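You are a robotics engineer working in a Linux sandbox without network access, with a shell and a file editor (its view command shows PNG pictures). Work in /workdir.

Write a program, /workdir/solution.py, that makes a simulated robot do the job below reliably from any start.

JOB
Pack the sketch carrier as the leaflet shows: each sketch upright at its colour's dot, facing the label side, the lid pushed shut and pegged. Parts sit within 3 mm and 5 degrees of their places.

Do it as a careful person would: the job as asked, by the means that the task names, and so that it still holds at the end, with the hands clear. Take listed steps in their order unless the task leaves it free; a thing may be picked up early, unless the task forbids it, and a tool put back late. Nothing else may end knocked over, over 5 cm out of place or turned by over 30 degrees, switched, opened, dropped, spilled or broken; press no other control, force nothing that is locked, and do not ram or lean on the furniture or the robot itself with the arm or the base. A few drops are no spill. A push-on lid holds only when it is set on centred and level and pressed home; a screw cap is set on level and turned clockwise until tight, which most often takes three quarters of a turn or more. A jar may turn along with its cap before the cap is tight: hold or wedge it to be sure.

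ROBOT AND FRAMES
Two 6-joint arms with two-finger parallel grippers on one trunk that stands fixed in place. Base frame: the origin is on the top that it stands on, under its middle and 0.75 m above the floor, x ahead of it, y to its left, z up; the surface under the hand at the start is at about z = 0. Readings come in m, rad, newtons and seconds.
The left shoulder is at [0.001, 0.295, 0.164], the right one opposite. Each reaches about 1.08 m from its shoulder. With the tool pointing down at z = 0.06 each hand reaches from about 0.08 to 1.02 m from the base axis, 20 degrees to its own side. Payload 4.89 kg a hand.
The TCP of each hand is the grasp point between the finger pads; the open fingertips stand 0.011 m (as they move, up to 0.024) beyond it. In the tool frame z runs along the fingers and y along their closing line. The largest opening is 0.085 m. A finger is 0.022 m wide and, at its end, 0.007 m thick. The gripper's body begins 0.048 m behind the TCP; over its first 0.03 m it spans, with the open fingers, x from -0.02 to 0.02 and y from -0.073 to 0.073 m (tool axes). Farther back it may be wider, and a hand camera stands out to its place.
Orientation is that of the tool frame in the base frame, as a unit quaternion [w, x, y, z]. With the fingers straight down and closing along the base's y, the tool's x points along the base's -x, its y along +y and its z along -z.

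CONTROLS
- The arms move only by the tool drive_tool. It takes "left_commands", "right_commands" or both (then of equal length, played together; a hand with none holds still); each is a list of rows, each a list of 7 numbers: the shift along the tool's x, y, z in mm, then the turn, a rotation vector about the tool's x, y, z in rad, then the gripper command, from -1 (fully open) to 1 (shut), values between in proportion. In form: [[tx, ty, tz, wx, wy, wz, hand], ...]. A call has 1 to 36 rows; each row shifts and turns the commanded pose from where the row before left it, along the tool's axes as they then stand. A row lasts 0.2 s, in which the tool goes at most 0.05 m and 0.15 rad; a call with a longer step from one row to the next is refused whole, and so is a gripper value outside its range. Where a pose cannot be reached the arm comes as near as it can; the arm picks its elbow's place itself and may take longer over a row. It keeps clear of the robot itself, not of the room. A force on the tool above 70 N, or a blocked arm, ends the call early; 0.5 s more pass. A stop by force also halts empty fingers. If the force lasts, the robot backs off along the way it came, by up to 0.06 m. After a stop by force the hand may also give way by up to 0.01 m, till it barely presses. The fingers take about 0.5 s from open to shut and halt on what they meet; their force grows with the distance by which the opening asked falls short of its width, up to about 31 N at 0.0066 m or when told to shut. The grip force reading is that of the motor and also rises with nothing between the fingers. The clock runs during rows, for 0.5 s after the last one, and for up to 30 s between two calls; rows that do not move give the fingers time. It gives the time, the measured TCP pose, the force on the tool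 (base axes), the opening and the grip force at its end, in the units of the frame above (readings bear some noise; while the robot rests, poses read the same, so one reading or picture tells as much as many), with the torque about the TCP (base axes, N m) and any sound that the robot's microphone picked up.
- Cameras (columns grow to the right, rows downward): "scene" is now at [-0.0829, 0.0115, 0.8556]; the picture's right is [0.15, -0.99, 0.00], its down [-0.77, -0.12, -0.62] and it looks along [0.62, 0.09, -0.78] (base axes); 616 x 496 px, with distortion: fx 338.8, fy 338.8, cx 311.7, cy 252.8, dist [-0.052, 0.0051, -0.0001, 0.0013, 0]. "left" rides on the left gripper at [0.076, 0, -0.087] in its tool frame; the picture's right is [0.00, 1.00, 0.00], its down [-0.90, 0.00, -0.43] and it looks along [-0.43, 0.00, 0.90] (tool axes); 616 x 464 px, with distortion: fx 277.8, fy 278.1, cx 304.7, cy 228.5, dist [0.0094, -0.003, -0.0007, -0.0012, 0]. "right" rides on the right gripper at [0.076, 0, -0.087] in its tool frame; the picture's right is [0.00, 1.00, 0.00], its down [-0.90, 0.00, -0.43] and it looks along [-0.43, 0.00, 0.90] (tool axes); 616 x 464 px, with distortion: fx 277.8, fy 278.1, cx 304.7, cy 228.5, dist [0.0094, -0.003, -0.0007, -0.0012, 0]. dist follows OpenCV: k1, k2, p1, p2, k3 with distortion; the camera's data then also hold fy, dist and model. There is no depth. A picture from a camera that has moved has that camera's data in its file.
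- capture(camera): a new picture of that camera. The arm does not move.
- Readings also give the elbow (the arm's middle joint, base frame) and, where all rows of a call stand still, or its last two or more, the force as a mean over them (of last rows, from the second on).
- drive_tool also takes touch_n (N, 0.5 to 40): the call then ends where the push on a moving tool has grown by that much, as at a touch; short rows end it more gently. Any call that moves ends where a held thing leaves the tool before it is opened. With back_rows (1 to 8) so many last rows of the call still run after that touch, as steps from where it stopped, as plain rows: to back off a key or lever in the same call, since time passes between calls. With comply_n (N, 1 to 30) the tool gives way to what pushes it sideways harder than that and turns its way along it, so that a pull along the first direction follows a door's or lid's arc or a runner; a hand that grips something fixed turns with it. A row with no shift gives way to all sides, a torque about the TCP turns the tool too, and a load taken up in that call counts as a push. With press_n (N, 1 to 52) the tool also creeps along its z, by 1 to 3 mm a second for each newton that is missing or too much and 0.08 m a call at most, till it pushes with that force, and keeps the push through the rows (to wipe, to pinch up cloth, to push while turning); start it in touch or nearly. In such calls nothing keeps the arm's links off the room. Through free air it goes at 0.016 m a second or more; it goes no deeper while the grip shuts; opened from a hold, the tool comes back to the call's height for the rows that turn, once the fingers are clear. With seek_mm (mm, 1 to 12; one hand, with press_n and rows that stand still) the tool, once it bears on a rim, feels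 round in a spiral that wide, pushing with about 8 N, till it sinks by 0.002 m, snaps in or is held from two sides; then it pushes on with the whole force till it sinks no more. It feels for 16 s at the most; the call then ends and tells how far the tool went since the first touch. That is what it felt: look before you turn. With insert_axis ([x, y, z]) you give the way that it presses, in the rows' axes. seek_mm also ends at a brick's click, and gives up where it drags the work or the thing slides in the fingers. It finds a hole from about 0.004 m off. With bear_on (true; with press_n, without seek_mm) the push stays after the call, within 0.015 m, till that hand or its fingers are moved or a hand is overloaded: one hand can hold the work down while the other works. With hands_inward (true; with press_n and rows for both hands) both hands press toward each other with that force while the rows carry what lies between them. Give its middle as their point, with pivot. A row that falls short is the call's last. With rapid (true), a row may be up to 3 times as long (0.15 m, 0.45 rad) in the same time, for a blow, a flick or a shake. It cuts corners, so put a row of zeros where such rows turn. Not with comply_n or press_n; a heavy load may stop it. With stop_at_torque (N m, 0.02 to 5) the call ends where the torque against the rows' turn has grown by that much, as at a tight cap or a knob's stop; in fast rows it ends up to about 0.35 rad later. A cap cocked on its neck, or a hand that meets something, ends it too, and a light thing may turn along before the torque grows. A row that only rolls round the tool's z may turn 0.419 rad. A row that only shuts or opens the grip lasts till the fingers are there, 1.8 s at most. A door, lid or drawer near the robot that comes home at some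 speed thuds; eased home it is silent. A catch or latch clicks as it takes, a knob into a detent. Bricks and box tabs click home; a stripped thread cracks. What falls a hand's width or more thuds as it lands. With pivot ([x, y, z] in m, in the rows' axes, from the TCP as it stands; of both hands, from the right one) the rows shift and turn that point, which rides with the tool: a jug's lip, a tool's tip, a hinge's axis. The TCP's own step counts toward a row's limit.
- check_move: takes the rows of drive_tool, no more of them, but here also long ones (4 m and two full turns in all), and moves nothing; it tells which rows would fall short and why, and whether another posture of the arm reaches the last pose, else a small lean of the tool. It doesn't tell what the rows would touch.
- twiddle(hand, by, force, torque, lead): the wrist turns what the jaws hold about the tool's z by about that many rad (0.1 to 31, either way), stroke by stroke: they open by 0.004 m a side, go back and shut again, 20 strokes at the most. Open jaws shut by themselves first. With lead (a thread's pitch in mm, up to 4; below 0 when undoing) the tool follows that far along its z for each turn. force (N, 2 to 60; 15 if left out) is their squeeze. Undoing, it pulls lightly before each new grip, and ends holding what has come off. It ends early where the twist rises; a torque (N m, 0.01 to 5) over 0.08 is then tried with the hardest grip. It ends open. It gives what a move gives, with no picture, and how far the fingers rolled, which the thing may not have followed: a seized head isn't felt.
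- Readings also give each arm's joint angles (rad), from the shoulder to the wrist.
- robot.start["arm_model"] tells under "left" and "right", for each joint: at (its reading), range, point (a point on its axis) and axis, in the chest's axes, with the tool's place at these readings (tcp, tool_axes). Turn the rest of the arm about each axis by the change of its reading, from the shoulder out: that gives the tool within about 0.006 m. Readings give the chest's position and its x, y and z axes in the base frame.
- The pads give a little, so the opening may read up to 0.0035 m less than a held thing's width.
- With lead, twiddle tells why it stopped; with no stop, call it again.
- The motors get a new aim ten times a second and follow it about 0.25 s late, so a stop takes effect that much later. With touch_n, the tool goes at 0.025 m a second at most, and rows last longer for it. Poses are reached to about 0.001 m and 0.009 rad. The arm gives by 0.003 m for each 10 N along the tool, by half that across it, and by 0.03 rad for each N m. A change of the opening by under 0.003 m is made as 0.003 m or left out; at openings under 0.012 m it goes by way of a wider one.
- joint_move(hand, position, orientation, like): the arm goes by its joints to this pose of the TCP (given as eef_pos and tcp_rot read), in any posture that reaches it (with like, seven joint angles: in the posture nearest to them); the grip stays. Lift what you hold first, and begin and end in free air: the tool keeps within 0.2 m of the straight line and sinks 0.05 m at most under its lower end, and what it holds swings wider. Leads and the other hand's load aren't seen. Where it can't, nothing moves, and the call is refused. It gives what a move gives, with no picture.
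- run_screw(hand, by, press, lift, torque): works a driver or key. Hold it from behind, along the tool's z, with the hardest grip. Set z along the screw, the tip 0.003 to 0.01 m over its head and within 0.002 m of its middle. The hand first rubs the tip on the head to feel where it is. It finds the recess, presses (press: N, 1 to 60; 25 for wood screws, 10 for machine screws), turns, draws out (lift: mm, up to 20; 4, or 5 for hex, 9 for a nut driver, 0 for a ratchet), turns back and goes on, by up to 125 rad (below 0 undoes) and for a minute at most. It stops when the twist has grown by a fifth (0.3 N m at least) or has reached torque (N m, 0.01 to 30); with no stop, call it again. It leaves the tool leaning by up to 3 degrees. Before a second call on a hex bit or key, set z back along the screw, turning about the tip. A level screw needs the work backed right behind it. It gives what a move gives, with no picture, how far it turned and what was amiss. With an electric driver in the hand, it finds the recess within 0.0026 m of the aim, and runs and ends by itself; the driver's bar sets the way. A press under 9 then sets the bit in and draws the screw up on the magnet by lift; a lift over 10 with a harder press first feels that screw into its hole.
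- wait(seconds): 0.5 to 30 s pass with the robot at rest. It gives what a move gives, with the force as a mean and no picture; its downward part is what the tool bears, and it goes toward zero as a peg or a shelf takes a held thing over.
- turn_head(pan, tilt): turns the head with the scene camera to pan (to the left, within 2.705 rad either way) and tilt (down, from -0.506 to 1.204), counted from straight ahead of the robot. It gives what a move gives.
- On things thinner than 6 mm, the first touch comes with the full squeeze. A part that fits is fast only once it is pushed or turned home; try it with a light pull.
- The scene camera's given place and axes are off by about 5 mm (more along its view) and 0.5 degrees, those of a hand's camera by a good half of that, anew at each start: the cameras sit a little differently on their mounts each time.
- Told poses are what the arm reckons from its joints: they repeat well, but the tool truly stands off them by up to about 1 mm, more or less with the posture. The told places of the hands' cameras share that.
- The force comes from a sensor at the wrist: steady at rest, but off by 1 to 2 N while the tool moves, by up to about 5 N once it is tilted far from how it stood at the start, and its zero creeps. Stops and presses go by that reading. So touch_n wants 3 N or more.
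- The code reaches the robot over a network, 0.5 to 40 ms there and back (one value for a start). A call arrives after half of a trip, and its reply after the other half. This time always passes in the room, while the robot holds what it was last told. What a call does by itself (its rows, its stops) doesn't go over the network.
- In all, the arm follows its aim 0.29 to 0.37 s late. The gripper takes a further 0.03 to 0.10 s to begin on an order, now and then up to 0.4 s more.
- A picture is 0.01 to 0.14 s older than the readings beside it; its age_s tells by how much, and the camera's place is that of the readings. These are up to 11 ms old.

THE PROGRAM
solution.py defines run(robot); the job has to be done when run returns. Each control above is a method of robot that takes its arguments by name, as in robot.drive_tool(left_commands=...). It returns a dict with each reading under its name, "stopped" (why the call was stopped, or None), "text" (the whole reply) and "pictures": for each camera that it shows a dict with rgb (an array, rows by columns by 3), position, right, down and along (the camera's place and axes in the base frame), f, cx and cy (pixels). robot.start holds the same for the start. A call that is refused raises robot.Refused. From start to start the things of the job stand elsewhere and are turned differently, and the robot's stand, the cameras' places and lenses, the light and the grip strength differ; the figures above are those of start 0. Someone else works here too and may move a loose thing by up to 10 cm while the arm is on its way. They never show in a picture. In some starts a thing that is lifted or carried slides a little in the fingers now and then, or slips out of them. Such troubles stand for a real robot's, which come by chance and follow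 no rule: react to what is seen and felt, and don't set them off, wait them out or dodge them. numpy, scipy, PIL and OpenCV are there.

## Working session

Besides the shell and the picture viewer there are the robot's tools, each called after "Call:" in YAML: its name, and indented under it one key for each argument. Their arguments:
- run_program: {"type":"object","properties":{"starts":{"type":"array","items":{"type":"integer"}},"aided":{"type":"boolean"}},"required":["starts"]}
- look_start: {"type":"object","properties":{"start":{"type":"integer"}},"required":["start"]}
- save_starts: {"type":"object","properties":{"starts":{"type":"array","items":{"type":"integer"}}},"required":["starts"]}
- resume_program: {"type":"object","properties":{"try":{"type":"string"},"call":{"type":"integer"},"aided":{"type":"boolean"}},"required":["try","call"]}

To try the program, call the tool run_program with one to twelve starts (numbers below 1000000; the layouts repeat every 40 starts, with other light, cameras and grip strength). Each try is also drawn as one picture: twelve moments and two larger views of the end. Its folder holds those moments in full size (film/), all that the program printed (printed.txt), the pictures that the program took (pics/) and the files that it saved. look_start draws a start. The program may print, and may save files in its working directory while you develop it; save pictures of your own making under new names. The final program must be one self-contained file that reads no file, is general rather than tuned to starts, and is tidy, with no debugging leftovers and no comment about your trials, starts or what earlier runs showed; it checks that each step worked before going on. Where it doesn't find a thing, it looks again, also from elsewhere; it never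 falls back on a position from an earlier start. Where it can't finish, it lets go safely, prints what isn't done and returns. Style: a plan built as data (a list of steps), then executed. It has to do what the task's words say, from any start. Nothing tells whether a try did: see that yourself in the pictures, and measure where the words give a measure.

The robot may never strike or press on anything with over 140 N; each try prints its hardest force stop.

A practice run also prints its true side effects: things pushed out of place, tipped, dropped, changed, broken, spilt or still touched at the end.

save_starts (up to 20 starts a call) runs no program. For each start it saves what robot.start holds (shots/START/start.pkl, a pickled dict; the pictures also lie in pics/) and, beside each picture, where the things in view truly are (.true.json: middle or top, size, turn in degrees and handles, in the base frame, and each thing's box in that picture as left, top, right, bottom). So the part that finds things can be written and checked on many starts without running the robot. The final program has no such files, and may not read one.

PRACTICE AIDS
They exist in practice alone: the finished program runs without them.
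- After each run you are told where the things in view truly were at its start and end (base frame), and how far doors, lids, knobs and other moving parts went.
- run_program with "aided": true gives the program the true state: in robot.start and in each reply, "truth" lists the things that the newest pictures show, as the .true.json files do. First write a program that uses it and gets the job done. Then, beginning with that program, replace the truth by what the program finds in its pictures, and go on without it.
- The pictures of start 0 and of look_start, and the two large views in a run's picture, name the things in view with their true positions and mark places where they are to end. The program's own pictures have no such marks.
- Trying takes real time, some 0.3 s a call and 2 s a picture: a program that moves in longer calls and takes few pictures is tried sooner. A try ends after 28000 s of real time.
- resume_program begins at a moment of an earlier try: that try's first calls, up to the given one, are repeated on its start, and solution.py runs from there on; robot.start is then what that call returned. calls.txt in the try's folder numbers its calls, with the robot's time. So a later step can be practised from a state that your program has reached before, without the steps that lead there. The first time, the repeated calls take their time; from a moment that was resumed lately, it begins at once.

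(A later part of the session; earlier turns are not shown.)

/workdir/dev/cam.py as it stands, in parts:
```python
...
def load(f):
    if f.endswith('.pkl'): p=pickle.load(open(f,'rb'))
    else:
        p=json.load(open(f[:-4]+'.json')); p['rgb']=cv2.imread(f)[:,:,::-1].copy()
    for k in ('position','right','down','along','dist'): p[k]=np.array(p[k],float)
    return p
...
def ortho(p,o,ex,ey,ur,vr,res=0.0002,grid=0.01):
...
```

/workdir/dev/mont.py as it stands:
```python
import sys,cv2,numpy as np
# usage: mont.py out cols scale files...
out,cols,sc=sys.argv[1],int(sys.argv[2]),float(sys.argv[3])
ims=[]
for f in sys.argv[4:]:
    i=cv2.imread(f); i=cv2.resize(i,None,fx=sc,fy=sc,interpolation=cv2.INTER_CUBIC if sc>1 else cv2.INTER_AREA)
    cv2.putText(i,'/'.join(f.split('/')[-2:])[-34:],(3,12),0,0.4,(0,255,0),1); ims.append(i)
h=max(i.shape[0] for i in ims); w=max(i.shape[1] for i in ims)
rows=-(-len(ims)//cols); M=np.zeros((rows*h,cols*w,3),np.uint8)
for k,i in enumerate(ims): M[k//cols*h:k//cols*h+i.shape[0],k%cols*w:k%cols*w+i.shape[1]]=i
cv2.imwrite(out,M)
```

View /workdir/dev/m.png

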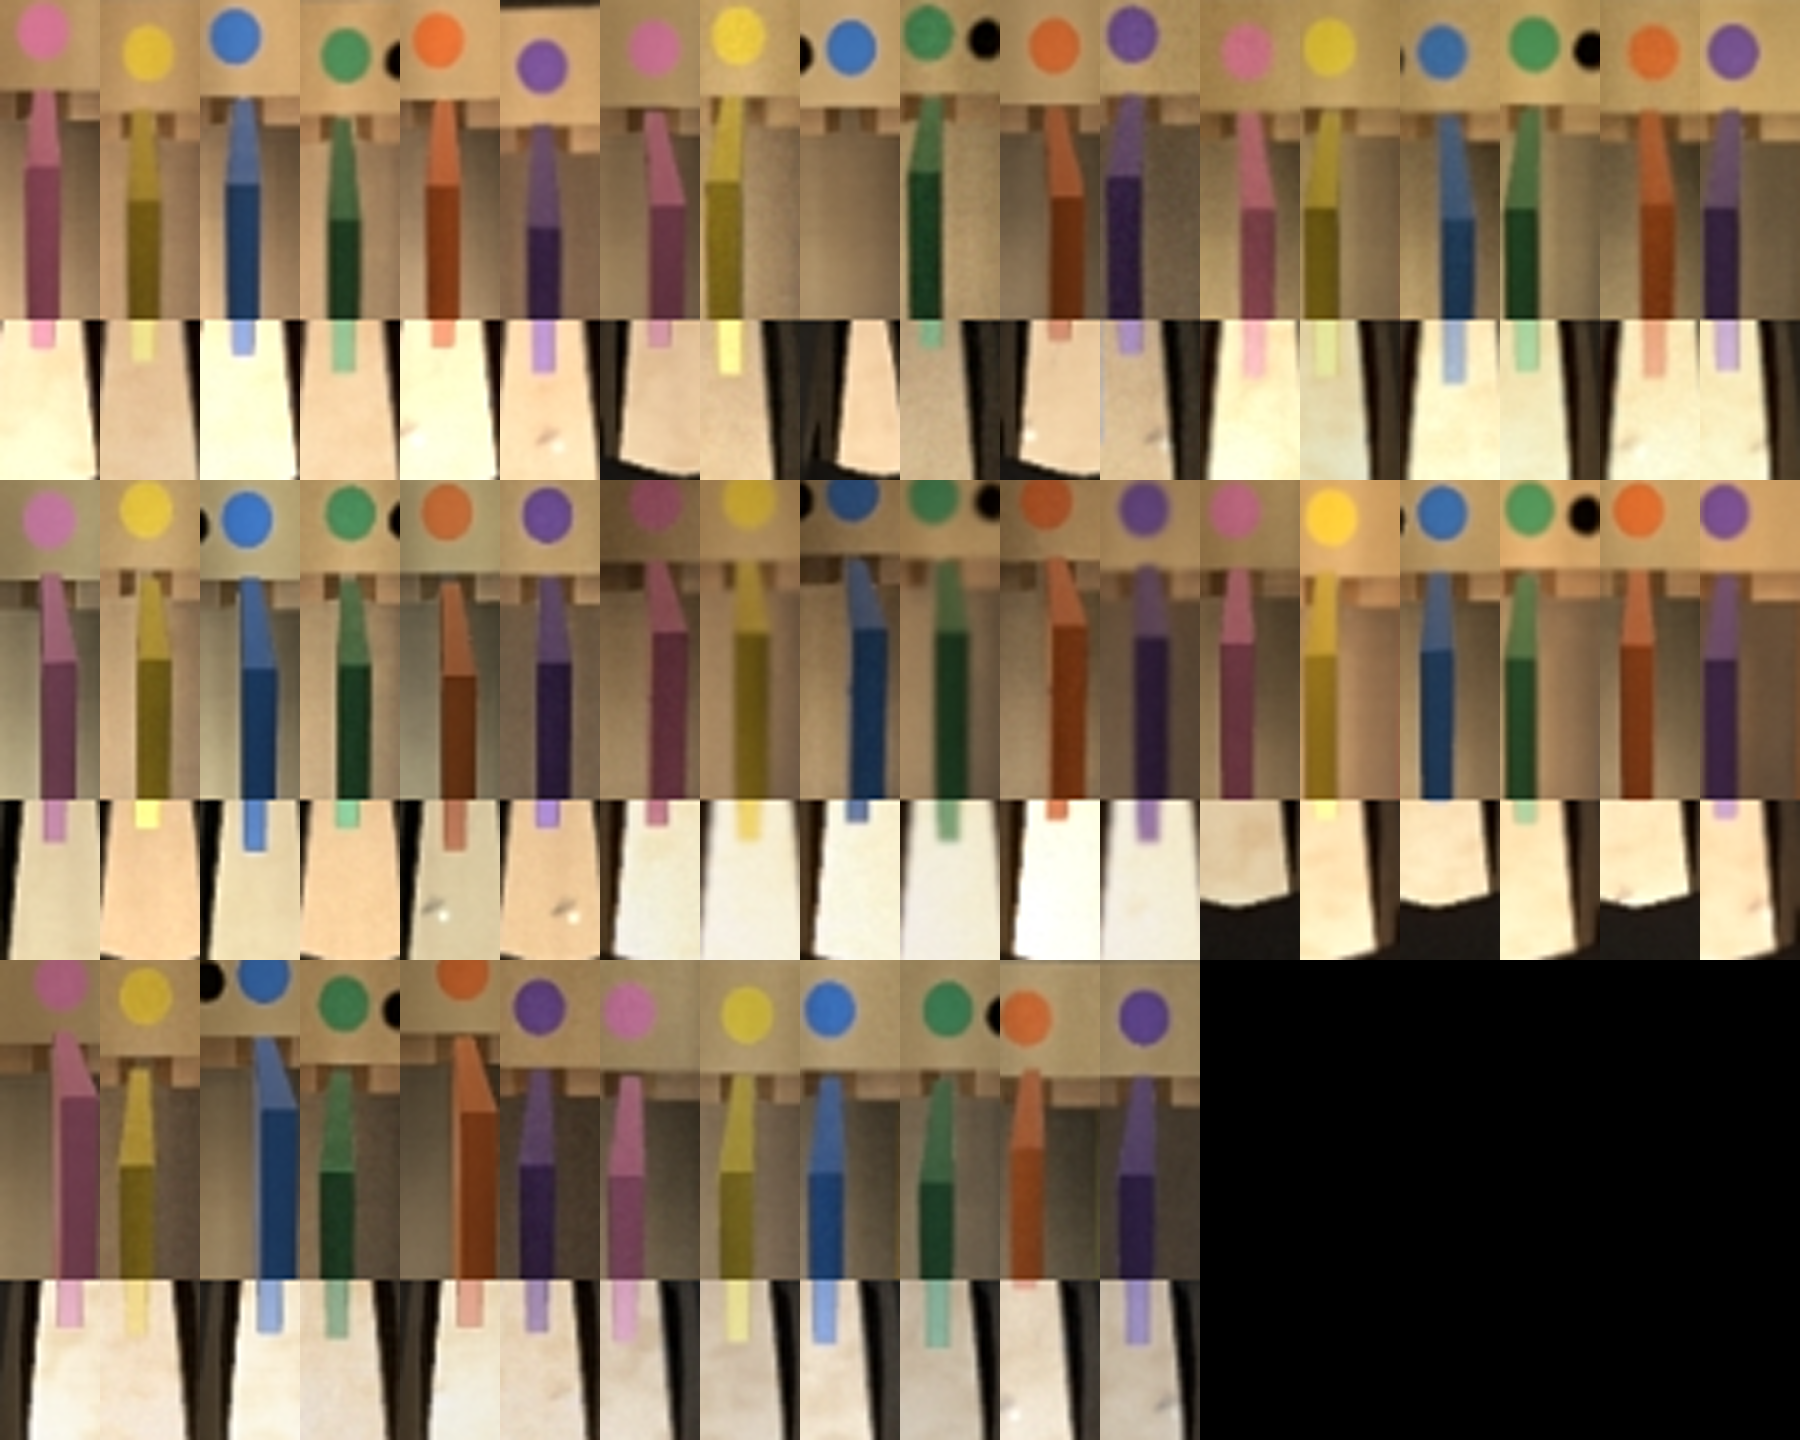

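```bash
cd /workdir; python3 - <<'E'
import sys; sys.path.insert(0,'dev')
from cam import *
p=load('runs/011_start3/cal_left_1.pkl'); print({k:(v if k not in('rgb','truth') else '') for k,v in p.items()})
for t in p['truth']: print(t)
# colour stats of dots
R=['008_start0','011_start1','011_start2','011_start3','011_start6','011_start8','011_start10','011_start12','011_start21']
def lc(c):
    c=np.log(np.array(c,float)+8); return np.array([c[0]-c[1],c[1]-c[2]*0.0-c[2]]), c.mean()
for i,c in enumerate(['pink','yellow','blue','green','orange','purple']):
    out=[]
    for r in R:
        try: p=load(f'runs/{r}/cal_left_1.pkl')
        except: continue
        C=np.array([t for t in p['truth'] if t['name']=='sketch carrier'][0]['centre'])
        im=ortho(p,[C[0],C[1]+0.0665,0.1105],[1,0,0],[0,1,0],(-0.07,0.07),(-0.015,0.015),0.0005,0)[:,:,::-1].astype(float)
        # find offset by darkest hole
        g=cv2.GaussianBlur(im.sum(2),(0,0),3); y,x=np.unravel_index(g[15:45,125:155].argmin(),(30,30)); y+=15; x+=125
        d=np.median(im[y-2:y+6,x+100-40*i-4:x+100-40*i+4].reshape(-1,3),0); w=np.median(im[y-2:y+6,x+76:x+84].reshape(-1,3),0)
        out.append(np.r_[d,w,np.log(d+8)-np.log(w+8)])
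    print(c); print(np.round(np.array(out),2))
E
```

```text
{'position': array([ 0.515 , -0.0317,  0.2877]), 'right': array([-1.    ,  0.0017, -0.0021]), 'down': array([6.000e-04, 9.037e-01, 4.282e-01]), 'along': array([ 0.0025,  0.4282, -0.9037]), 'f': 277.8, 'cx': 304.7, 'cy': 228.5, 'fy': 278.1, 'dist': array([ 0.0094, -0.003 , -0.0007, -0.0012,  0.    ]), 'model': 'radial', 'age_s': 0.02, 'rgb': '', 'tcp': [0.515, 0.0456, 0.2004], 'rot': [0.0, -0.706, 0.708, -0.001], 'truth': ''}
{'name': 'pink sea sketch', 'centre': [0.561, -0.22, 0.056], 'size': [0.125, 0.003, 0.09], 'yaw': 90.0, 'tilt': 2, 'foot_top_z': [0.011, 0.101]}
{'name': 'yellow sea sketch', 'centre': [0.451, 0.355, 0.056], 'size': [0.125, 0.003, 0.09], 'yaw': 90.0, 'tilt': 2, 'foot_top_z': [0.011, 0.101]}
{'name': 'blue sea sketch', 'centre': [0.451, -0.22, 0.056], 'size': [0.125, 0.003, 0.09], 'yaw': 90.0, 'tilt': 2, 'foot_top_z': [0.011, 0.101]}
{'name': 'green sea sketch', 'centre': [0.561, 0.355, 0.056], 'size': [0.125, 0.003, 0.09], 'yaw': 90.0, 'tilt': 2, 'foot_top_z': [0.011, 0.101]}
{'name': 'orange sea sketch', 'centre': [0.671, -0.22, 0.056], 'size': [0.125, 0.003, 0.09], 'yaw': 90.0, 'tilt': 2, 'foot_top_z': [0.011, 0.101]}
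{'name': 'purple sea sketch', 'centre': [0.671, 0.355, 0.056], 'size': [0.125, 0.003, 0.09], 'yaw': 90.0, 'tilt': 2, 'foot_top_z': [0.011, 0.101]}
{'name': 'sliding lid', 'centre': [0.638, 0.186, 0.023], 'size': [0.145, 0.144, 0.024], 'yaw': 90.0, 'tilt': 0, 'foot_top_z': [0.011, 0.035]}
{'name': 'locking peg', 'centre': [0.653, -0.124, 0.027], 'size': [0.016, 0.016, 0.032], 'yaw': 125.0, 'tilt': 0, 'foot_top_z': [0.011, 0.043]}
{'name': 'sketch carrier', 'centre': [0.515, 0.006, 0.065], 'size': [0.152, 0.152, 0.109], 'yaw': 90.0, 'tilt': 0, 'foot_top_z': [0.011, 0.12]}
{'name': 'sketch carrier work board', 'centre': [0.55, 0.05, 0.015], 'size': [0.76, 0.33, 0.03], 'yaw': 90.0, 'tilt': 0, 'foot_top_z': [0.0, 0.031]}
{'name': 'sketch carrier leaflet', 'centre': [0.245, -0.01, 0.133], 'size': [0.42, 0.193, 0.265], 'yaw': 94.0, 'tilt': 0, 'foot_top_z': [0.0, 0.265]}
pink
[[ 2.490e+02  1.400e+02  1.710e+02  2.250e+02  1.750e+02  1.110e+02
   1.000e-01 -2.100e-01  4.100e-01]
 [ 2.240e+02  1.270e+02  1.550e+02  1.990e+02  1.610e+02  1.010e+02
   1.100e-01 -2.200e-01  4.000e-01]
 [ 2.300e+02  1.370e+02  1.580e+02  2.080e+02  1.695e+02  1.000e+02
   1.000e-01 -2.000e-01  4.300e-01]
 [ 2.460e+02  1.390e+02  1.770e+02  2.170e+02  1.770e+02  1.150e+02
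   1.200e-01 -2.300e-01  4.100e-01]
 [ 2.300e+02  1.260e+02  1.550e+02  2.010e+02  1.590e+02  1.000e+02
   1.300e-01 -2.200e-01  4.100e-01]
 [ 2.335e+02  1.220e+02  1.460e+02  2.060e+02  1.570e+02  9.400e+01
   1.200e-01 -2.400e-01  4.100e-01]
 [ 2.470e+02  1.350e+02  1.620e+02  2.210e+02  1.680e+02  1.040e+02
   1.100e-01 -2.100e-01  4.200e-01]
 [ 2.050e+02  1.130e+02  1.410e+02  1.810e+02  1.440e+02  9.200e+01
   1.200e-01 -2.300e-01  4.000e-01]
 [ 2.030e+02  1.190e+02  1.570e+02  1.770e+02  1.500e+02  1.030e+02
   1.300e-01 -2.200e-01  4.000e-01]]
yellow
[[ 2.540e+02  2.180e+02  6.900e+01  2.250e+02  1.750e+02  1.110e+02
   1.200e-01  2.100e-01 -4.400e-01]
 [ 2.300e+02  1.995e+02  5.100e+01  1.990e+02  1.610e+02  1.010e+02
   1.400e-01  2.100e-01 -6.100e-01]
 [ 2.330e+02  2.100e+02  6.700e+01  2.080e+02  1.695e+02  1.000e+02
   1.100e-01  2.100e-01 -3.600e-01]
 [ 2.530e+02  2.200e+02  6.000e+01  2.170e+02  1.770e+02  1.150e+02
   1.500e-01  2.100e-01 -5.900e-01]
 [ 2.360e+02  1.970e+02  5.100e+01  2.010e+02  1.590e+02  1.000e+02
   1.500e-01  2.100e-01 -6.000e-01]
 [ 2.410e+02  1.940e+02  4.900e+01  2.060e+02  1.570e+02  9.400e+01
   1.500e-01  2.000e-01 -5.800e-01]
 [ 2.510e+02  2.110e+02  6.400e+01  2.210e+02  1.680e+02  1.040e+02
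   1.200e-01  2.200e-01 -4.400e-01]
 [ 2.110e+02  1.780e+02  4.900e+01  1.810e+02  1.440e+02  9.200e+01
   1.500e-01  2.000e-01 -5.600e-01]
 [ 2.110e+02  1.880e+02  5.700e+01  1.770e+02  1.500e+02  1.030e+02
   1.700e-01  2.200e-01 -5.400e-01]]
blue
[[ 67.   130.   205.   225.   175.   111.    -1.13  -0.28   0.58]
 [ 60.   121.   189.5  199.   161.   101.    -1.11  -0.27   0.59]
 [ 64.   126.   187.   208.   169.5  100.    -1.1   -0.28   0.59]
 [ 62.   130.   209.   217.   177.   115.    -1.17  -0.29   0.57]
 [ 59.   115.   181.   201.   159.   100.    -1.14  -0.31   0.56]
 [ 62.   115.   176.   206.   157.    94.    -1.12  -0.29   0.59]
 [ 66.   125.   191.   221.   168.   104.    -1.13  -0.28   0.57]
 [ 54.   105.   168.   181.   144.    92.    -1.11  -0.3    0.57]
 [ 54.   113.   191.   177.   150.   103.    -1.09  -0.27   0.58]]
green
[[ 8.000e+01  1.550e+02  9.300e+01  2.250e+02  1.750e+02  1.110e+02
  -9.700e-01 -1.200e-01 -1.600e-01]
 [ 7.400e+01  1.490e+02  8.800e+01  1.990e+02  1.610e+02  1.010e+02
  -9.300e-01 -7.000e-02 -1.300e-01]
 [ 7.400e+01  1.490e+02  8.300e+01  2.080e+02  1.695e+02  1.000e+02
  -9.700e-01 -1.200e-01 -1.700e-01]
 [ 7.400e+01  1.550e+02  9.400e+01  2.170e+02  1.770e+02  1.150e+02
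  -1.010e+00 -1.300e-01 -1.900e-01]
 [ 6.900e+01  1.340e+02  8.000e+01  2.010e+02  1.590e+02  1.000e+02
  -1.000e+00 -1.600e-01 -2.000e-01]
 [ 7.600e+01  1.410e+02  8.000e+01  2.060e+02  1.570e+02  9.400e+01
  -9.400e-01 -1.000e-01 -1.500e-01]
 [ 7.900e+01  1.470e+02  8.600e+01  2.210e+02  1.680e+02  1.040e+02
  -9.700e-01 -1.300e-01 -1.800e-01]
 [ 6.400e+01  1.260e+02  7.700e+01  1.810e+02  1.440e+02  9.200e+01
  -9.700e-01 -1.300e-01 -1.600e-01]
 [ 6.500e+01  1.370e+02  8.900e+01  1.770e+02  1.500e+02  1.030e+02
  -9.300e-01 -9.000e-02 -1.300e-01]]
orange
[[ 2.490e+02  1.240e+02  4.500e+01  2.250e+02  1.750e+02  1.110e+02
   1.000e-01 -3.300e-01 -8.100e-01]
 [ 2.330e+02  1.200e+02  4.200e+01  1.990e+02  1.610e+02  1.010e+02
   1.500e-01 -2.800e-01 -7.800e-01]
 [ 2.290e+02  1.200e+02  4.200e+01  2.080e+02  1.695e+02  1.000e+02
   9.000e-02 -3.300e-01 -7.700e-01]
 [ 2.450e+02  1.220e+02  4.300e+01  2.170e+02  1.770e+02  1.150e+02
   1.200e-01 -3.500e-01 -8.800e-01]
 [ 2.220e+02  1.060e+02  3.600e+01  2.010e+02  1.590e+02  1.000e+02
   1.000e-01 -3.800e-01 -9.000e-01]
 [ 2.390e+02  1.110e+02  3.600e+01  2.060e+02  1.570e+02  9.400e+01
   1.400e-01 -3.300e-01 -8.400e-01]
 [ 2.440e+02  1.170e+02  4.000e+01  2.210e+02  1.680e+02  1.040e+02
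   1.000e-01 -3.400e-01 -8.500e-01]
 [ 2.040e+02  9.900e+01  3.700e+01  1.810e+02  1.440e+02  9.200e+01
   1.100e-01 -3.500e-01 -8.000e-01]
 [ 2.100e+02  1.090e+02  4.400e+01  1.770e+02  1.500e+02  1.030e+02
   1.600e-01 -3.000e-01 -7.600e-01]]
purple
[[128.    80.   160.   225.   175.   111.    -0.54  -0.73   0.34]
 [120.    79.   155.   199.   161.   101.    -0.48  -0.66   0.4 ]
 [120.    79.   146.   208.   169.5  100.    -0.52  -0.71   0.35]
 [119.    79.   162.   217.   177.   115.    -0.57  -0.75   0.32]
 [109.    70.   139.   201.   159.   100.    -0.58  -0.76   0.31]
 [117.    73.   138.   206.   157.    94.    -0.54  -0.71   0.36]
 [126.    79.   150.   221.   168.   104.    -0.54  -0.7    0.34]
 [101.    67.   132.   181.   144.    92.    -0.55  -0.71   0.34]
 [103.    72.   153.   177.   150.   103.    -0.51  -0.68   0.37]]
```

```bash
cd /workdir; python3 dev/mont.py dev/m.png 3 1.0 runs/011_start{1,3,6,8,12,21}/over.png runs/011_start{3,8,21}/over_s.png
```

```text
(no output)
```

View /workdir/dev/m.png

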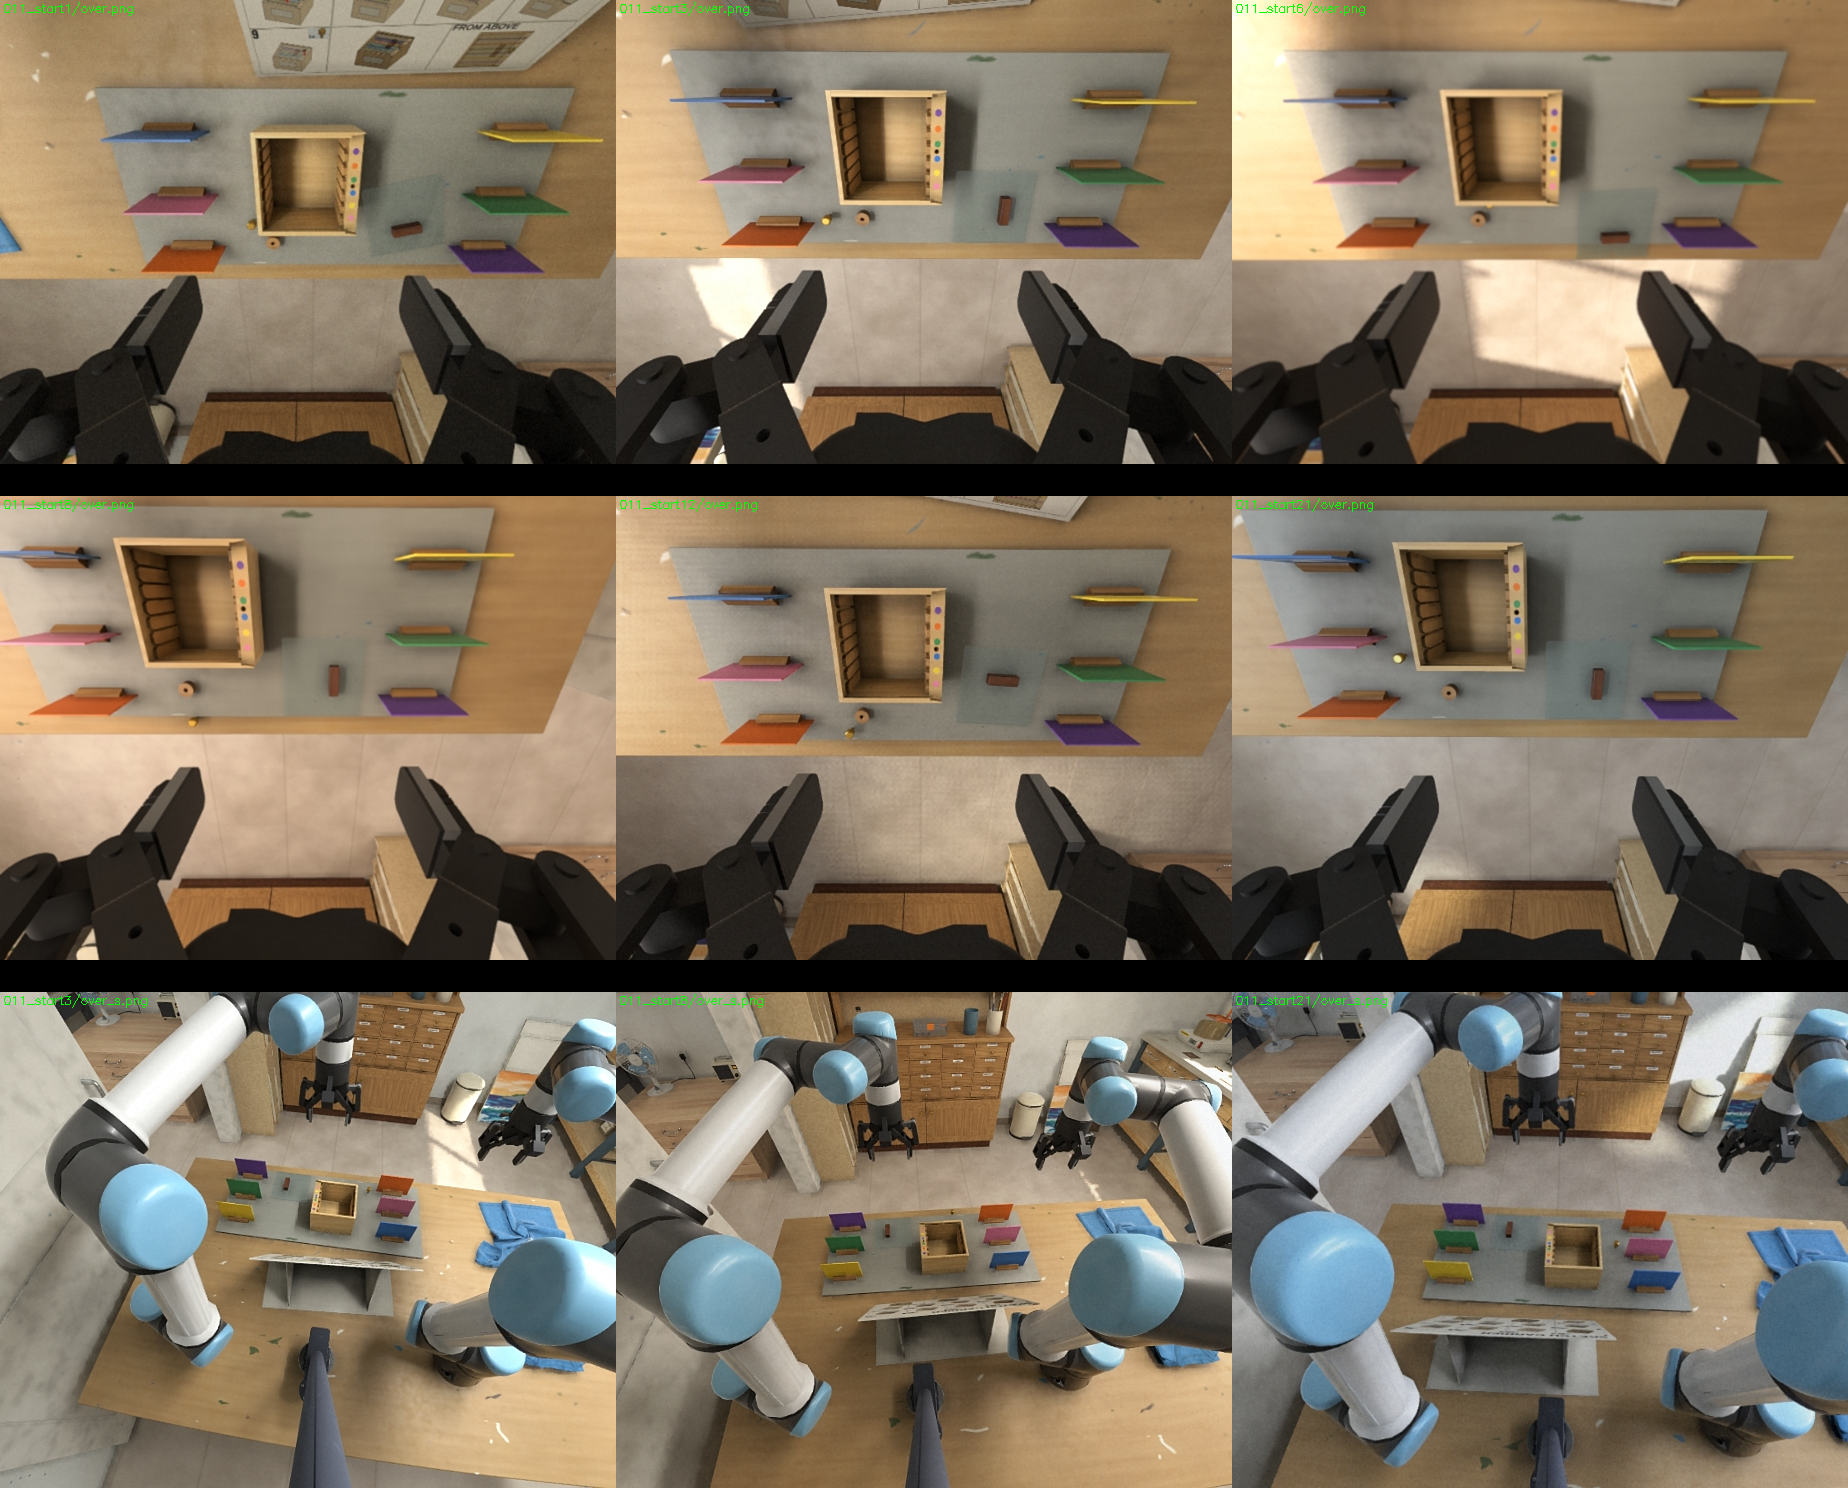

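```bash
cd /workdir; mkdir -p src; cat > src/a_head.py <<'E'
"""Packs six sketches into their carrier, slides the lid shut and pegs it."""
import itertools
from collections import namedtuple

import cv2
import numpy as np
from scipy.optimize import least_squares
from scipy.spatial.transform import Rotation

# Sizes of the parts, in metres. Places on the carrier are in its own frame:
# the origin is under its middle, x points to the label, y to the rail with the dots.
BOARD_Z = 0.011
RIM_Z = 0.120
RAIL_Z = 0.1105
CARRIER_HALF = 0.076
DOT_Y = 0.0665
DOT_RADIUS = 0.0043
SLOT_Y = -0.0065
SEAT_Z = 0.017
HOLE_Y = 0.0655
SKETCH_LENGTH, SKETCH_HEIGHT, SKETCH_THICKNESS = 0.125, 0.090, 0.003
STAND_TOP_Z = 0.031

# slot: place along the carrier; tint: log ratio of the dot's colour to the wood; hue: in degrees.
Colour = namedtuple("Colour", "slot tint hue")
COLOURS = {
    "pink": Colour(0.050, (0.12, -0.22, 0.41), (315, 355)),
    "yellow": Colour(0.030, (0.14, 0.21, -0.52), (43, 68)),
    "blue": Colour(0.010, (-1.12, -0.29, 0.58), (195, 232)),
    "green": Colour(-0.010, (-0.96, -0.12, -0.16), (95, 165)),
    "orange": Colour(-0.030, (0.12, -0.33, -0.82), (8, 26)),
    "purple": Colour(-0.050, (-0.54, -0.71, 0.35), (245, 295)),
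}

UP = np.array([0.0, 0.0, 1.0])
FINGERS_DOWN = np.diag([-1.0, 1.0, -1.0])


# ---------------------------------------------------------------- geometry

def about(axis, degrees):
    return Rotation.from_euler(axis, degrees, degrees=True).as_matrix()


def turned(vector):
    return Rotation.from_rotvec(vector).as_matrix()


def turn_of(matrix):
    return Rotation.from_matrix(matrix).as_rotvec()


def unit(vector):
    return vector / np.linalg.norm(vector, axis=-1, keepdims=True)


def wrapped(degrees):
    return (degrees + 180.0) % 360.0 - 180.0


def heading(vector):
    return np.degrees(np.arctan2(vector[1], vector[0]))


class Pose:
    """A frame: its origin and its axes (columns) in the parent frame."""

    def __init__(self, origin, axes=np.eye(3)):
        self.origin = np.array(origin, float)
        self.axes = np.array(axes, float)

    def __mul__(self, other):
        return Pose(self.point(other.origin), self.axes @ other.axes)

    def point(self, points):
        return np.asarray(points, float) @ self.axes.T + self.origin

    def inverse(self):
        return Pose(-self.origin @ self.axes, self.axes.T)

    def shifted(self, vector):
        return Pose(self.origin + vector, self.axes)

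    def raised(self, height):
        return self.shifted(UP * height)

    def at_height(self, z):
        return self.raised(z - self.origin[2])

    def nudged(self, change):
        """Shifted and turned along and about its own axes."""
        return self * Pose(change[:3], turned(change[3:]))

    @property
    def yaw(self):
        return heading(self.axes[:, 0])


def flat_pose(x, y, yaw, z=0.0):
    return Pose([x, y, z], about("z", yaw))


E
cat > src/b_view.py <<'E'
# ---------------------------------------------------------------- pictures

class View:
    """A picture with its camera; mount corrects the camera's told pose."""

    def __init__(self, picture, mount=np.zeros(6)):
        self.rgb = np.asarray(picture["rgb"], np.float32)
        axes = np.array([picture["right"], picture["down"], picture["along"]], float).T
        self.told = Pose(picture["position"], Rotation.from_matrix(axes).as_matrix())
        self.pose = self.told.nudged(mount)
        self.focal = np.array([picture["f"], picture.get("fy", picture["f"])])
        self.centre = np.array([picture["cx"], picture["cy"]])
        self.dist = np.array(picture.get("dist", np.zeros(5)), float)

    def project(self, points):
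        local = self.pose.inverse().point(points)
        depth = np.maximum(local[..., 2], 1e-3)
        x, y = np.clip(local[..., 0] / depth, -3, 3), np.clip(local[..., 1] / depth, -3, 3)
        k1, k2, p1, p2, k3 = self.dist
        r = x * x + y * y
        gain = 1 + r * (k1 + r * (k2 + r * k3))
        bent = np.stack([x * gain + 2 * p1 * x * y + p2 * (r + 2 * x * x),
                         y * gain + 2 * p2 * x * y + p1 * (r + 2 * y * y)], -1)
        return bent * self.focal + self.centre

    def rays(self, pixels):
        bent = (np.asarray(pixels, float).reshape(-1, 1, 2) - self.centre) / self.focal
        straight = cv2.undistortPoints(bent, np.eye(3), self.dist).reshape(-1, 2)
        return unit(np.c_[straight, np.ones(len(straight))]) @ self.pose.axes.T

    def onto(self, pixels, z):
        """Where the pixels' rays meet the level plane at height z."""
        rays = self.rays(pixels)
        reach = (z - self.pose.origin[2]) / np.minimum(rays[:, 2], -1e-3)
        return self.pose.origin + rays * reach[:, None]

    def inside(self, pixels, margin=2):
        size = np.array(self.rgb.shape[1::-1])
        return np.all((pixels >= margin) & (pixels <= size - 1 - margin), -1)

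    def sample(self, pixels, image=None):
        """Values at a two-dimensional array of pixel places."""
        return cv2.remap(self.rgb if image is None else image, pixels.astype(np.float32), None, cv2.INTER_LINEAR)

    def patch(self, frame, half_x, half_y, step):
        """The picture laid onto a frame's x-y plane, and the point that each cell shows."""
        xs, ys = np.arange(-half_x, half_x + step / 2, step), np.arange(-half_y, half_y + step / 2, step)
        grid = np.meshgrid(xs, ys)
        points = frame.point(np.stack([*grid, np.zeros_like(grid[0])], -1))
        return self.sample(self.project(points)), points


def logged(rgb):
    return np.log(np.asarray(rgb, np.float32) + 8)


def ring(inner, outer):
    span = np.arange(-int(outer), int(outer) + 1)
    distance = np.hypot(*np.meshgrid(span, span))
    kernel = ((distance >= inner) & (distance <= outer)).astype(np.float32)
    return kernel / kernel.sum()


def peaks(score, least, count, spacing=5):
    """Rows and columns of the highest local maxima."""
    top = (score >= cv2.dilate(score, np.ones((spacing, spacing)))) & (score > least)
    places = np.argwhere(top)
    return places[np.argsort(-score[top])[:count]]


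E
cat > src/c_carrier.py <<'E'
# ---------------------------------------------------------------- finding the carrier

def dot_place(name):
    return np.array([COLOURS[name].slot, DOT_Y, RAIL_Z])


def dot_row(view, middle, reach):
    """The carrier's rough pose, from the best row of coloured dots within reach of middle."""
    step = 0.001
    image, points = view.patch(Pose([middle[0], middle[1], RAIL_Z]), reach, reach, step)
    image = logged(image)
    contrast = cv2.filter2D(image, -1, ring(0, 2.5)) - cv2.filter2D(image, -1, ring(5.5, 7.5))
    scores, spots = {}, {}
    for name, colour in COLOURS.items():
        tint = np.array(colour.tint, np.float32)
        amount = contrast @ tint / (tint @ tint)
        rest = np.linalg.norm(contrast - amount[..., None] * tint, axis=2) / np.linalg.norm(tint)
        match = np.minimum(amount, 1) - rest
        spots[name] = [points[tuple(place)] for place in peaks(match, 0.15, 12)]
        scores[name] = np.clip(cv2.dilate(match, np.ones((3, 3))) / 0.5, 0, 1)
    best, best_score = None, 2.6
    for first, second in itertools.combinations(COLOURS, 2):
        apart = COLOURS[first].slot - COLOURS[second].slot
        for a, b in itertools.product(spots[first], spots[second]):
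            if abs(np.linalg.norm(a - b) - apart) > 0.0015 + 0.03 * apart:
                continue
            axes = about("z", heading(a - b))
            pose = Pose((a + b - axes @ (dot_place(first) + dot_place(second))) / 2, axes)
            cells = np.round((pose.point([dot_place(name) for name in COLOURS]) - points[0, 0]) / step).astype(int)
            if cells[:, :2].min() < 0 or cells[:, :2].max() >= len(image):
                continue
            score = sum(scores[name][cell[1], cell[0]] for name, cell in zip(COLOURS, cells)) + apart
            if score > best_score:
                best, best_score = pose, score
    return best


def disc_centre(view, frame, radius, tint):
    """The middle of a disc of the given tint near the frame's origin, or None if it is not whole."""
    step = 0.00025
    image, points = view.patch(frame, radius + 0.005, radius + 0.005, step)
    centre = frame.origin
    for _ in range(4):
        distance = np.linalg.norm(points - centre, axis=2)
        around = np.median(image[(distance > radius + 0.0012) & (distance < radius + 0.0028)], 0)
        within = np.median(image[distance < radius * 0.6], 0)
        change, seen = within - around, logged(within) - logged(around)
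        if np.linalg.norm(change) < 12 or unit(seen) @ unit(np.array(tint)) < 0.7:
            return None
        share = (image - around) @ change / (change @ change)
        stray = np.linalg.norm(image - around - share[..., None] * change, axis=2) / np.linalg.norm(change)
        weight = np.clip((share - 0.3) / 0.4, 0, 1) * (distance < radius + 0.0012) * (stray < 0.6)
        if weight.sum() < 10:
            return None
        centre = np.tensordot(weight, points, 2) / weight.sum()
        if np.linalg.norm(centre - frame.origin) > 0.003:
            return None
    size = np.sqrt(weight.sum() / np.pi) * step
    return centre if abs(size / radius - 1) < 0.12 else None


def dot_pixels(view, rough, hidden=()):
    """The pixel at the middle of each dot that shows whole."""
    found = {}
    for name, colour in COLOURS.items():
        centre = disc_centre(view, rough * Pose(dot_place(name)), DOT_RADIUS, colour.tint)
        if centre is not None and name not in hidden:
            found[name] = view.project(centre)
    return found


def fit_carrier(view, dots):
    """The carrier's pose from its dots' pixels; a dot that is off the row is left out."""
    dots = dict(dots)
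    while len(dots) >= 3:
        slots = np.array([COLOURS[name].slot for name in dots])
        points = view.onto(list(dots.values()), RAIL_Z)
        along, middle = np.polyfit(slots, points, 1)
        misses = np.linalg.norm(points - middle - slots[:, None] * along, axis=1)
        if misses.max() < 0.0003 + 0.001 * np.linalg.norm(middle - view.pose.origin):
            axes = about("z", heading(along))
            return Pose(points.mean(0) - axes @ [slots.mean(), DOT_Y, RAIL_Z], axes)
        del dots[list(dots)[misses.argmax()]]
    return None


def find_dots(view, middle, reach, hidden=()):
    rough = dot_row(view, middle, reach)
    return {} if rough is None else dot_pixels(view, rough, hidden)


def fit_mount(sightings, carrier):
    """How a hand's camera truly sits, from pictures of the dots taken in several poses."""
    spread = np.array([0.003] * 3 + [0.005] * 3)

    def misses(values):
        pose = flat_pose(*values[6:])
        out = [0.15 * values[:6] / spread]
        for view, dots in sightings:
            view.pose = view.told.nudged(values[:6])
            seen = view.project(pose.point([dot_place(name) for name in dots]))
            out.append((seen - list(dots.values())).ravel() * 0.3)
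        return np.concatenate(out)

    start = np.r_[np.zeros(6), carrier.origin[:2], carrier.yaw]
    fit = least_squares(misses, start, x_scale=np.r_[spread, 0.003, 0.003, 0.3], loss="soft_l1", f_scale=0.3)
    return fit.x[:6], flat_pose(*fit.x[6:]), np.abs(fit.fun[6:]).max() / 0.3


E
cat > dev/t_cal.py <<'E'
import sys,pickle,time,glob
exec(''.join(open(f).read() for f in sorted(glob.glob('src/[abc]_*.py'))))
np.set_printoptions(suppress=True,precision=2,linewidth=200)
R=['011_start1','011_start2','011_start3','011_start6','011_start8','011_start10','011_start12','011_start21']
M={}
for r in R:
    p=pickle.load(open(f'runs/{r}/over.pkl','rb')); T={t['name']:t for t in p['truth']}
    C=np.array(T['sketch carrier']['centre'])*[1,1,0]
    t=time.time(); v=View(p); rough=dot_row(v,[0.55,0.05],0.35); d=dot_pixels(v,rough); c=fit_carrier(v,d)
    print(r,'over',(rough.origin-C)*1000,round(rough.yaw,1),len(d),c and (c.origin-C)*1000,round(time.time()-t,2))
    for h in ('left','right'):
        S=[]
        for i in range(7):
            v=View(pickle.load(open(f'runs/{r}/cal_{h}_{i}.pkl','rb')))
            d=find_dots(v,rough.point([0,DOT_Y,0]),0.09)
            if len(d)>=3: S.append((v,d))
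        n=[len(d) for v,d in S]
        m,c,e=fit_mount(S,rough); M[r,h]=m
        per=[(fit_carrier(v,d)) for v,d in S]
        print('  ',h[0],n,m[:3]*1000,np.degrees(m[3:]),'C',(c.origin-C)[:2]*1000,round(c.yaw,2),'max px',round(e,2),'spread',np.std([q.origin[:2] for q in per if q],0)*1000)
pickle.dump(M,open('dev/mounts.pkl','wb'))
E
python3 dev/t_cal.py
```

```text
011_start1 over [-0.34  0.    0.  ] 0.6 6 [-1.17 -0.    0.  ] 0.53
   l [6, 6, 6, 6, 6, 6, 6] [1.49 0.11 2.99] [-0.08  0.09 -0.09] C [0.3  1.35] 0.1 max px 0.36 spread [0.13 0.12]
   r [6, 6, 6, 6, 6, 6, 6] [-2.12  0.87 -3.62] [-0.01  0.16  0.07] C [0.39 0.27] 0.08 max px 0.71 spread [0.15 0.21]
011_start2 over [ 1.  -1.5  0. ] 0.0 6 [ 0.94 -1.52  0.  ] 0.34
   l [6, 6, 6, 6, 6, 6, 6] [ 1.72 -1.76  0.47] [-0.16  0.12 -0.19] C [0.47 0.96] 0.15 max px 0.42 spread [0.14 0.14]
   r [6, 6, 6, 6, 6, 6, 6] [-1.59 -0.92  0.41] [0.12 0.18 0.08] C [ 0.53 -0.14] 0.17 max px 1.18 spread [0.06 0.21]
011_start3 over [-1.5 -0.5  0. ] 0.0 6 [-1.39 -0.74  0.  ] 0.4
   l [6, 6, 6, 6, 6, 6, 6] [-1.16  1.43 -0.88] [-0.1   0.18 -0.34] C [ 0.55 -0.82] 0.28 max px 0.51 spread [0.11 0.08]
   r [6, 6, 6, 6, 6, 6, 6] [-1.86  0.09  1.35] [-0.12  0.21 -0.08] C [-0.1   0.67] 0.37 max px 0.8 spread [0.09 0.25]
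011_start6 over [-1.5 -0.5  0. ] 0.0 6 [-1.41  0.05  0.  ] 0.46
   l [6, 6, 6, 6, 6, 6, 6] [-0.88  2.02  2.96] [ 0.08  0.16 -0.17] C [1.21 0.05] 0.27 max px 0.28 spread [0.12 0.06]
   r [6, 6, 6, 6, 6, 6, 6] [-2.75  3.93  1.34] [ 0.11  0.34 -0.19] C [-0.36  0.41] 0.09 max px 1.04 spread [0.08 0.3 ]
011_start8 over [-1.  -4.5  0. ] 0.0 6 [-1.08 -4.61  0.  ] 0.3
   l [6, 6, 6, 6, 6, 6, 6] [ 1.16  1.19 -1.31] [-0.12  0.51 -0.03] C [ 0.96 -0.54] 0.08 max px 0.24 spread [0.09 0.03]
   r [6, 6, 6, 6, 6, 6, 6] [ 0.4   3.91 -3.51] [-0.04  0.15  0.17] C [-0.37  0.46] -0.13 max px 0.75 spread [0.05 0.24]
011_start10 over [1.  0.5 0. ] 0.0 6 [1.08 0.29 0.  ] 0.28
   l [6, 6, 6, 6, 6, 6, 6] [-1.43 -1.16  2.03] [0.09 0.11 0.1 ] C [-0.11 -0.43] 0.0 max px 0.43 spread [0.18 0.11]
   r [6, 6, 6, 6, 6, 6, 6] [-0.65  0.53 -1.06] [-0.01  0.21  0.01] C [ 0.13 -0.52] -0.22 max px 0.34 spread [0.06 0.1 ]
011_start12 over [ 0.  -0.5  0. ] 0.0 6 [-0.45 -0.29  0.  ] 0.41
   l [6, 6, 6, 6, 6, 6, 6] [ 0.29 -1.13  0.61] [-0.05  0.15 -0.04] C [-0.7   0.07] -0.09 max px 0.49 spread [0.09 0.18]
   r [6, 6, 6, 6, 6, 6, 6] [-2.68  2.1   5.08] [-0.01 -0.13  0.07] C [0.07 0.95] 0.02 max px 0.68 spread [0.05 0.22]
011_start21 over [2.  1.5 0. ] 0.0 6 [2.39 1.19 0.  ] 0.32
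   l [6, 6, 6, 6, 6, 6, 6] [ 1.05 -1.53  0.88] [ 0.22 -0.24 -0.24] C [-0.26  0.52] 0.09 max px 0.34 spread [0.11 0.07]
   r [6, 6, 6, 6, 6, 6, 6] [ 1.16 -1.12  0.41] [ 0.19  0.37 -0.03] C [0.01 0.23] -0.19 max px 0.68 spread [0.12 0.19]
```

```bash
cd /workdir; cat > dev/t_cal2.py <<'E'
import sys,pickle,time,glob
exec(''.join(open(f).read() for f in sorted(glob.glob('src/[abc]_*.py'))))
np.set_printoptions(suppress=True,precision=2,linewidth=200)
R=['011_start1','011_start2','011_start3','011_start6','011_start8','011_start10','011_start12','011_start21']
for r in R:
    p=pickle.load(open(f'runs/{r}/over.pkl','rb')); T={t['name']:t for t in p['truth']}
    C=np.array(T['sketch carrier']['centre'])*[1,1,0]; rough=flat_pose(C[0],C[1],0)
    for h in ('left','right'):
        S=[];ages=[]
        for i in range(7):
            p=pickle.load(open(f'runs/{r}/cal_{h}_{i}.pkl','rb')); v=View(p); ages.append(p['age_s'])
            d=find_dots(v,rough.point([0,DOT_Y,0]),0.09); S.append((v,d))
        m,c,e=fit_mount(S,rough)
        print(r,h[0],' '.join(str(np.round((v.project(c.point([dot_place(n) for n in d]))-list(d.values())).mean(0),2)) for v,d in S))
        for sub in ([1,2,3,4,5,6],[2,3,4,5,6],[1,3,4,5],[1,3,6],[1,2,3,6]):
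            m2,c2,e=fit_mount([S[i] for i in sub],rough)
            print('       ',sub,(m2-m)[:3]*1000,np.degrees(m2-m)[3:],(c2.origin-c.origin)[:2]*1000) if r in R[:2] else 0
E
python3 dev/t_cal2.py
```

```text
011_start1 l [0.17 0.2 ] [-0.05 -0.09] [-0.13  0.  ] [-0.14 -0.18] [ 0.16 -0.14] [0.12 0.26] [-0.12 -0.06]
        [1, 2, 3, 4, 5, 6] [ 0.2   0.21 -0.05] [ 0.07 -0.06 -0.05] [-0.01  0.04]
        [2, 3, 4, 5, 6] [0.18 0.21 0.  ] [ 0.07 -0.06 -0.05] [-0.04  0.03]
        [1, 3, 4, 5] [ 0.17  0.66 -0.02] [ 0.21 -0.05 -0.04] [-0.02 -0.  ]
        [1, 3, 6] [ 0.11 -0.18 -0.46] [-0.03 -0.06  0.08] [-0.04  0.05]
        [1, 2, 3, 6] [ 0.11 -0.07 -0.38] [-0.01 -0.06  0.08] [-0.05  0.04]
011_start1 r [ 0.21 -0.02] [-0.25  0.05] [ 0.02 -0.14] [0.13 0.1 ] [ 0.   -0.63] [-0.    0.29] [-0.11  0.23]
        [1, 2, 3, 4, 5, 6] [ 0.24 -0.03  0.03] [-0.01 -0.08 -0.06] [-0.02 -0.01]
        [2, 3, 4, 5, 6] [ 0.33 -0.02  0.15] [ 0.   -0.07 -0.06] [0.05 0.01]
        [1, 3, 4, 5] [0.25 1.44 0.1 ] [ 0.42 -0.09 -0.07] [-0.07 -0.13]
        [1, 3, 6] [ 0.39 -0.27 -0.76] [-0.1  -0.12 -0.03] [-0.11  0.14]
        [1, 2, 3, 6] [ 0.45 -0.38 -0.71] [-0.12 -0.13 -0.03] [-0.04  0.13]
011_start2 l [0.13 0.28] [-0.13 -0.01] [-0.11 -0.21] [0.31 0.09] [ 0.02 -0.02] [-0.08  0.07] [-0.13 -0.19]
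        [1, 2, 3, 4, 5, 6] [ 0.16  0.3  -0.08] [ 0.1  -0.05 -0.04] [-0.01  0.06]
        [2, 3, 4, 5, 6] [ 0.22  0.26 -0.06] [ 0.11 -0.04 -0.04] [0.03 0.15]
        [1, 3, 4, 5] [-0.35  0.34 -0.01] [0.1  0.09 0.06] [-0.13  0.01]
        [1, 3, 6] [ 0.75  0.49 -0.1 ] [ 0.13 -0.21  0.11] [-0.21  0.03]
        [1, 2, 3, 6] [ 0.66  0.29 -0.3 ] [ 0.1  -0.19  0.12] [-0.18  0.1 ]
011_start2 r [0.04 0.06] [-0.07 -0.09] [ 0.04 -0.  ] [-0.11 -0.36] [ 0.04 -0.38] [0.04 0.66] [0.03 0.14]
        [1, 2, 3, 4, 5, 6] [0.05 0.06 0.01] [ 0.02 -0.01 -0.01] [0.   0.01]
        [2, 3, 4, 5, 6] [0.08 0.11 0.15] [ 0.02 -0.01 -0.01] [ 0.02 -0.05]
        [1, 3, 4, 5] [0.54 1.53 0.09] [ 0.46 -0.16 -0.11] [ 0.08 -0.08]
        [1, 3, 6] [-0.04 -0.84 -0.79] [-0.22 -0.    0.02] [-0.02  0.07]
        [1, 2, 3, 6] [-0.01 -0.75 -0.75] [-0.2  -0.01  0.02] [-0.04  0.04]
011_start3 l [-0.09  0.03] [-0.16  0.02] [ 0.16 -0.25] [-0.13 -0.03] [ 0.14 -0.11] [-0.03  0.24] [0.12 0.09]
011_start3 r [0.06 0.18] [-0.14 -0.04] [-0.03 -0.21] [ 0.07 -0.12] [ 0.06 -0.68] [-0.02  0.64] [0.01 0.16]
011_start6 l [ 0.12 -0.07] [-0.05 -0.09] [0.08 0.17] [0.16 0.07] [-0.01 -0.1 ] [-0.15 -0.03] [-0.13  0.03]
011_start6 r [0.06 0.11] [-0.04 -0.01] [-0.11 -0.07] [-0.05 -0.25] [ 0.16 -0.82] [-0.01  0.83] [0.01 0.13]
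011_start8 l [ 0.12 -0.  ] [-0.09  0.08] [-0.05 -0.07] [0.12 0.05] [ 0.03 -0.05] [-0.06 -0.01] [-0.03  0.01]
011_start8 r [0.07 0.05] [-0.14 -0.02] [ 0.02 -0.12] [-0.04 -0.13] [ 0.01 -0.67] [0.06 0.61] [0.01 0.19]
011_start10 l [-0.31  0.15] [ 0.15 -0.11] [ 0.06 -0.04] [-0.11  0.16] [-0.07  0.07] [-0.06 -0.06] [ 0.37 -0.18]
011_start10 r [0.07 0.07] [-0.03 -0.11] [0.03 0.09] [-0.04 -0.05] [ 0.02 -0.26] [-0.02  0.21] [-0.02  0.04]
011_start12 l [ 0.   -0.08] [-0.08 -0.15] [0.21 0.11] [ 0.21 -0.16] [-0.13 -0.35] [-0.2   0.31] [0.  0.3]
011_start12 r [-0.   -0.07] [-0.12 -0.07] [0.17 0.  ] [-0.13 -0.12] [-0.01 -0.57] [0.05 0.46] [0.02 0.29]
011_start21 l [-0.03  0.11] [-0.09  0.06] [-0.02 -0.25] [0.13 0.04] [ 0.03 -0.11] [-0.01  0.18] [-0.03 -0.06]
011_start21 r [0.02 0.26] [-0.07  0.03] [-0.16 -0.3 ] [-0.11  0.01] [ 0.16 -0.43] [0.09 0.45] [ 0.09 -0.07]
```

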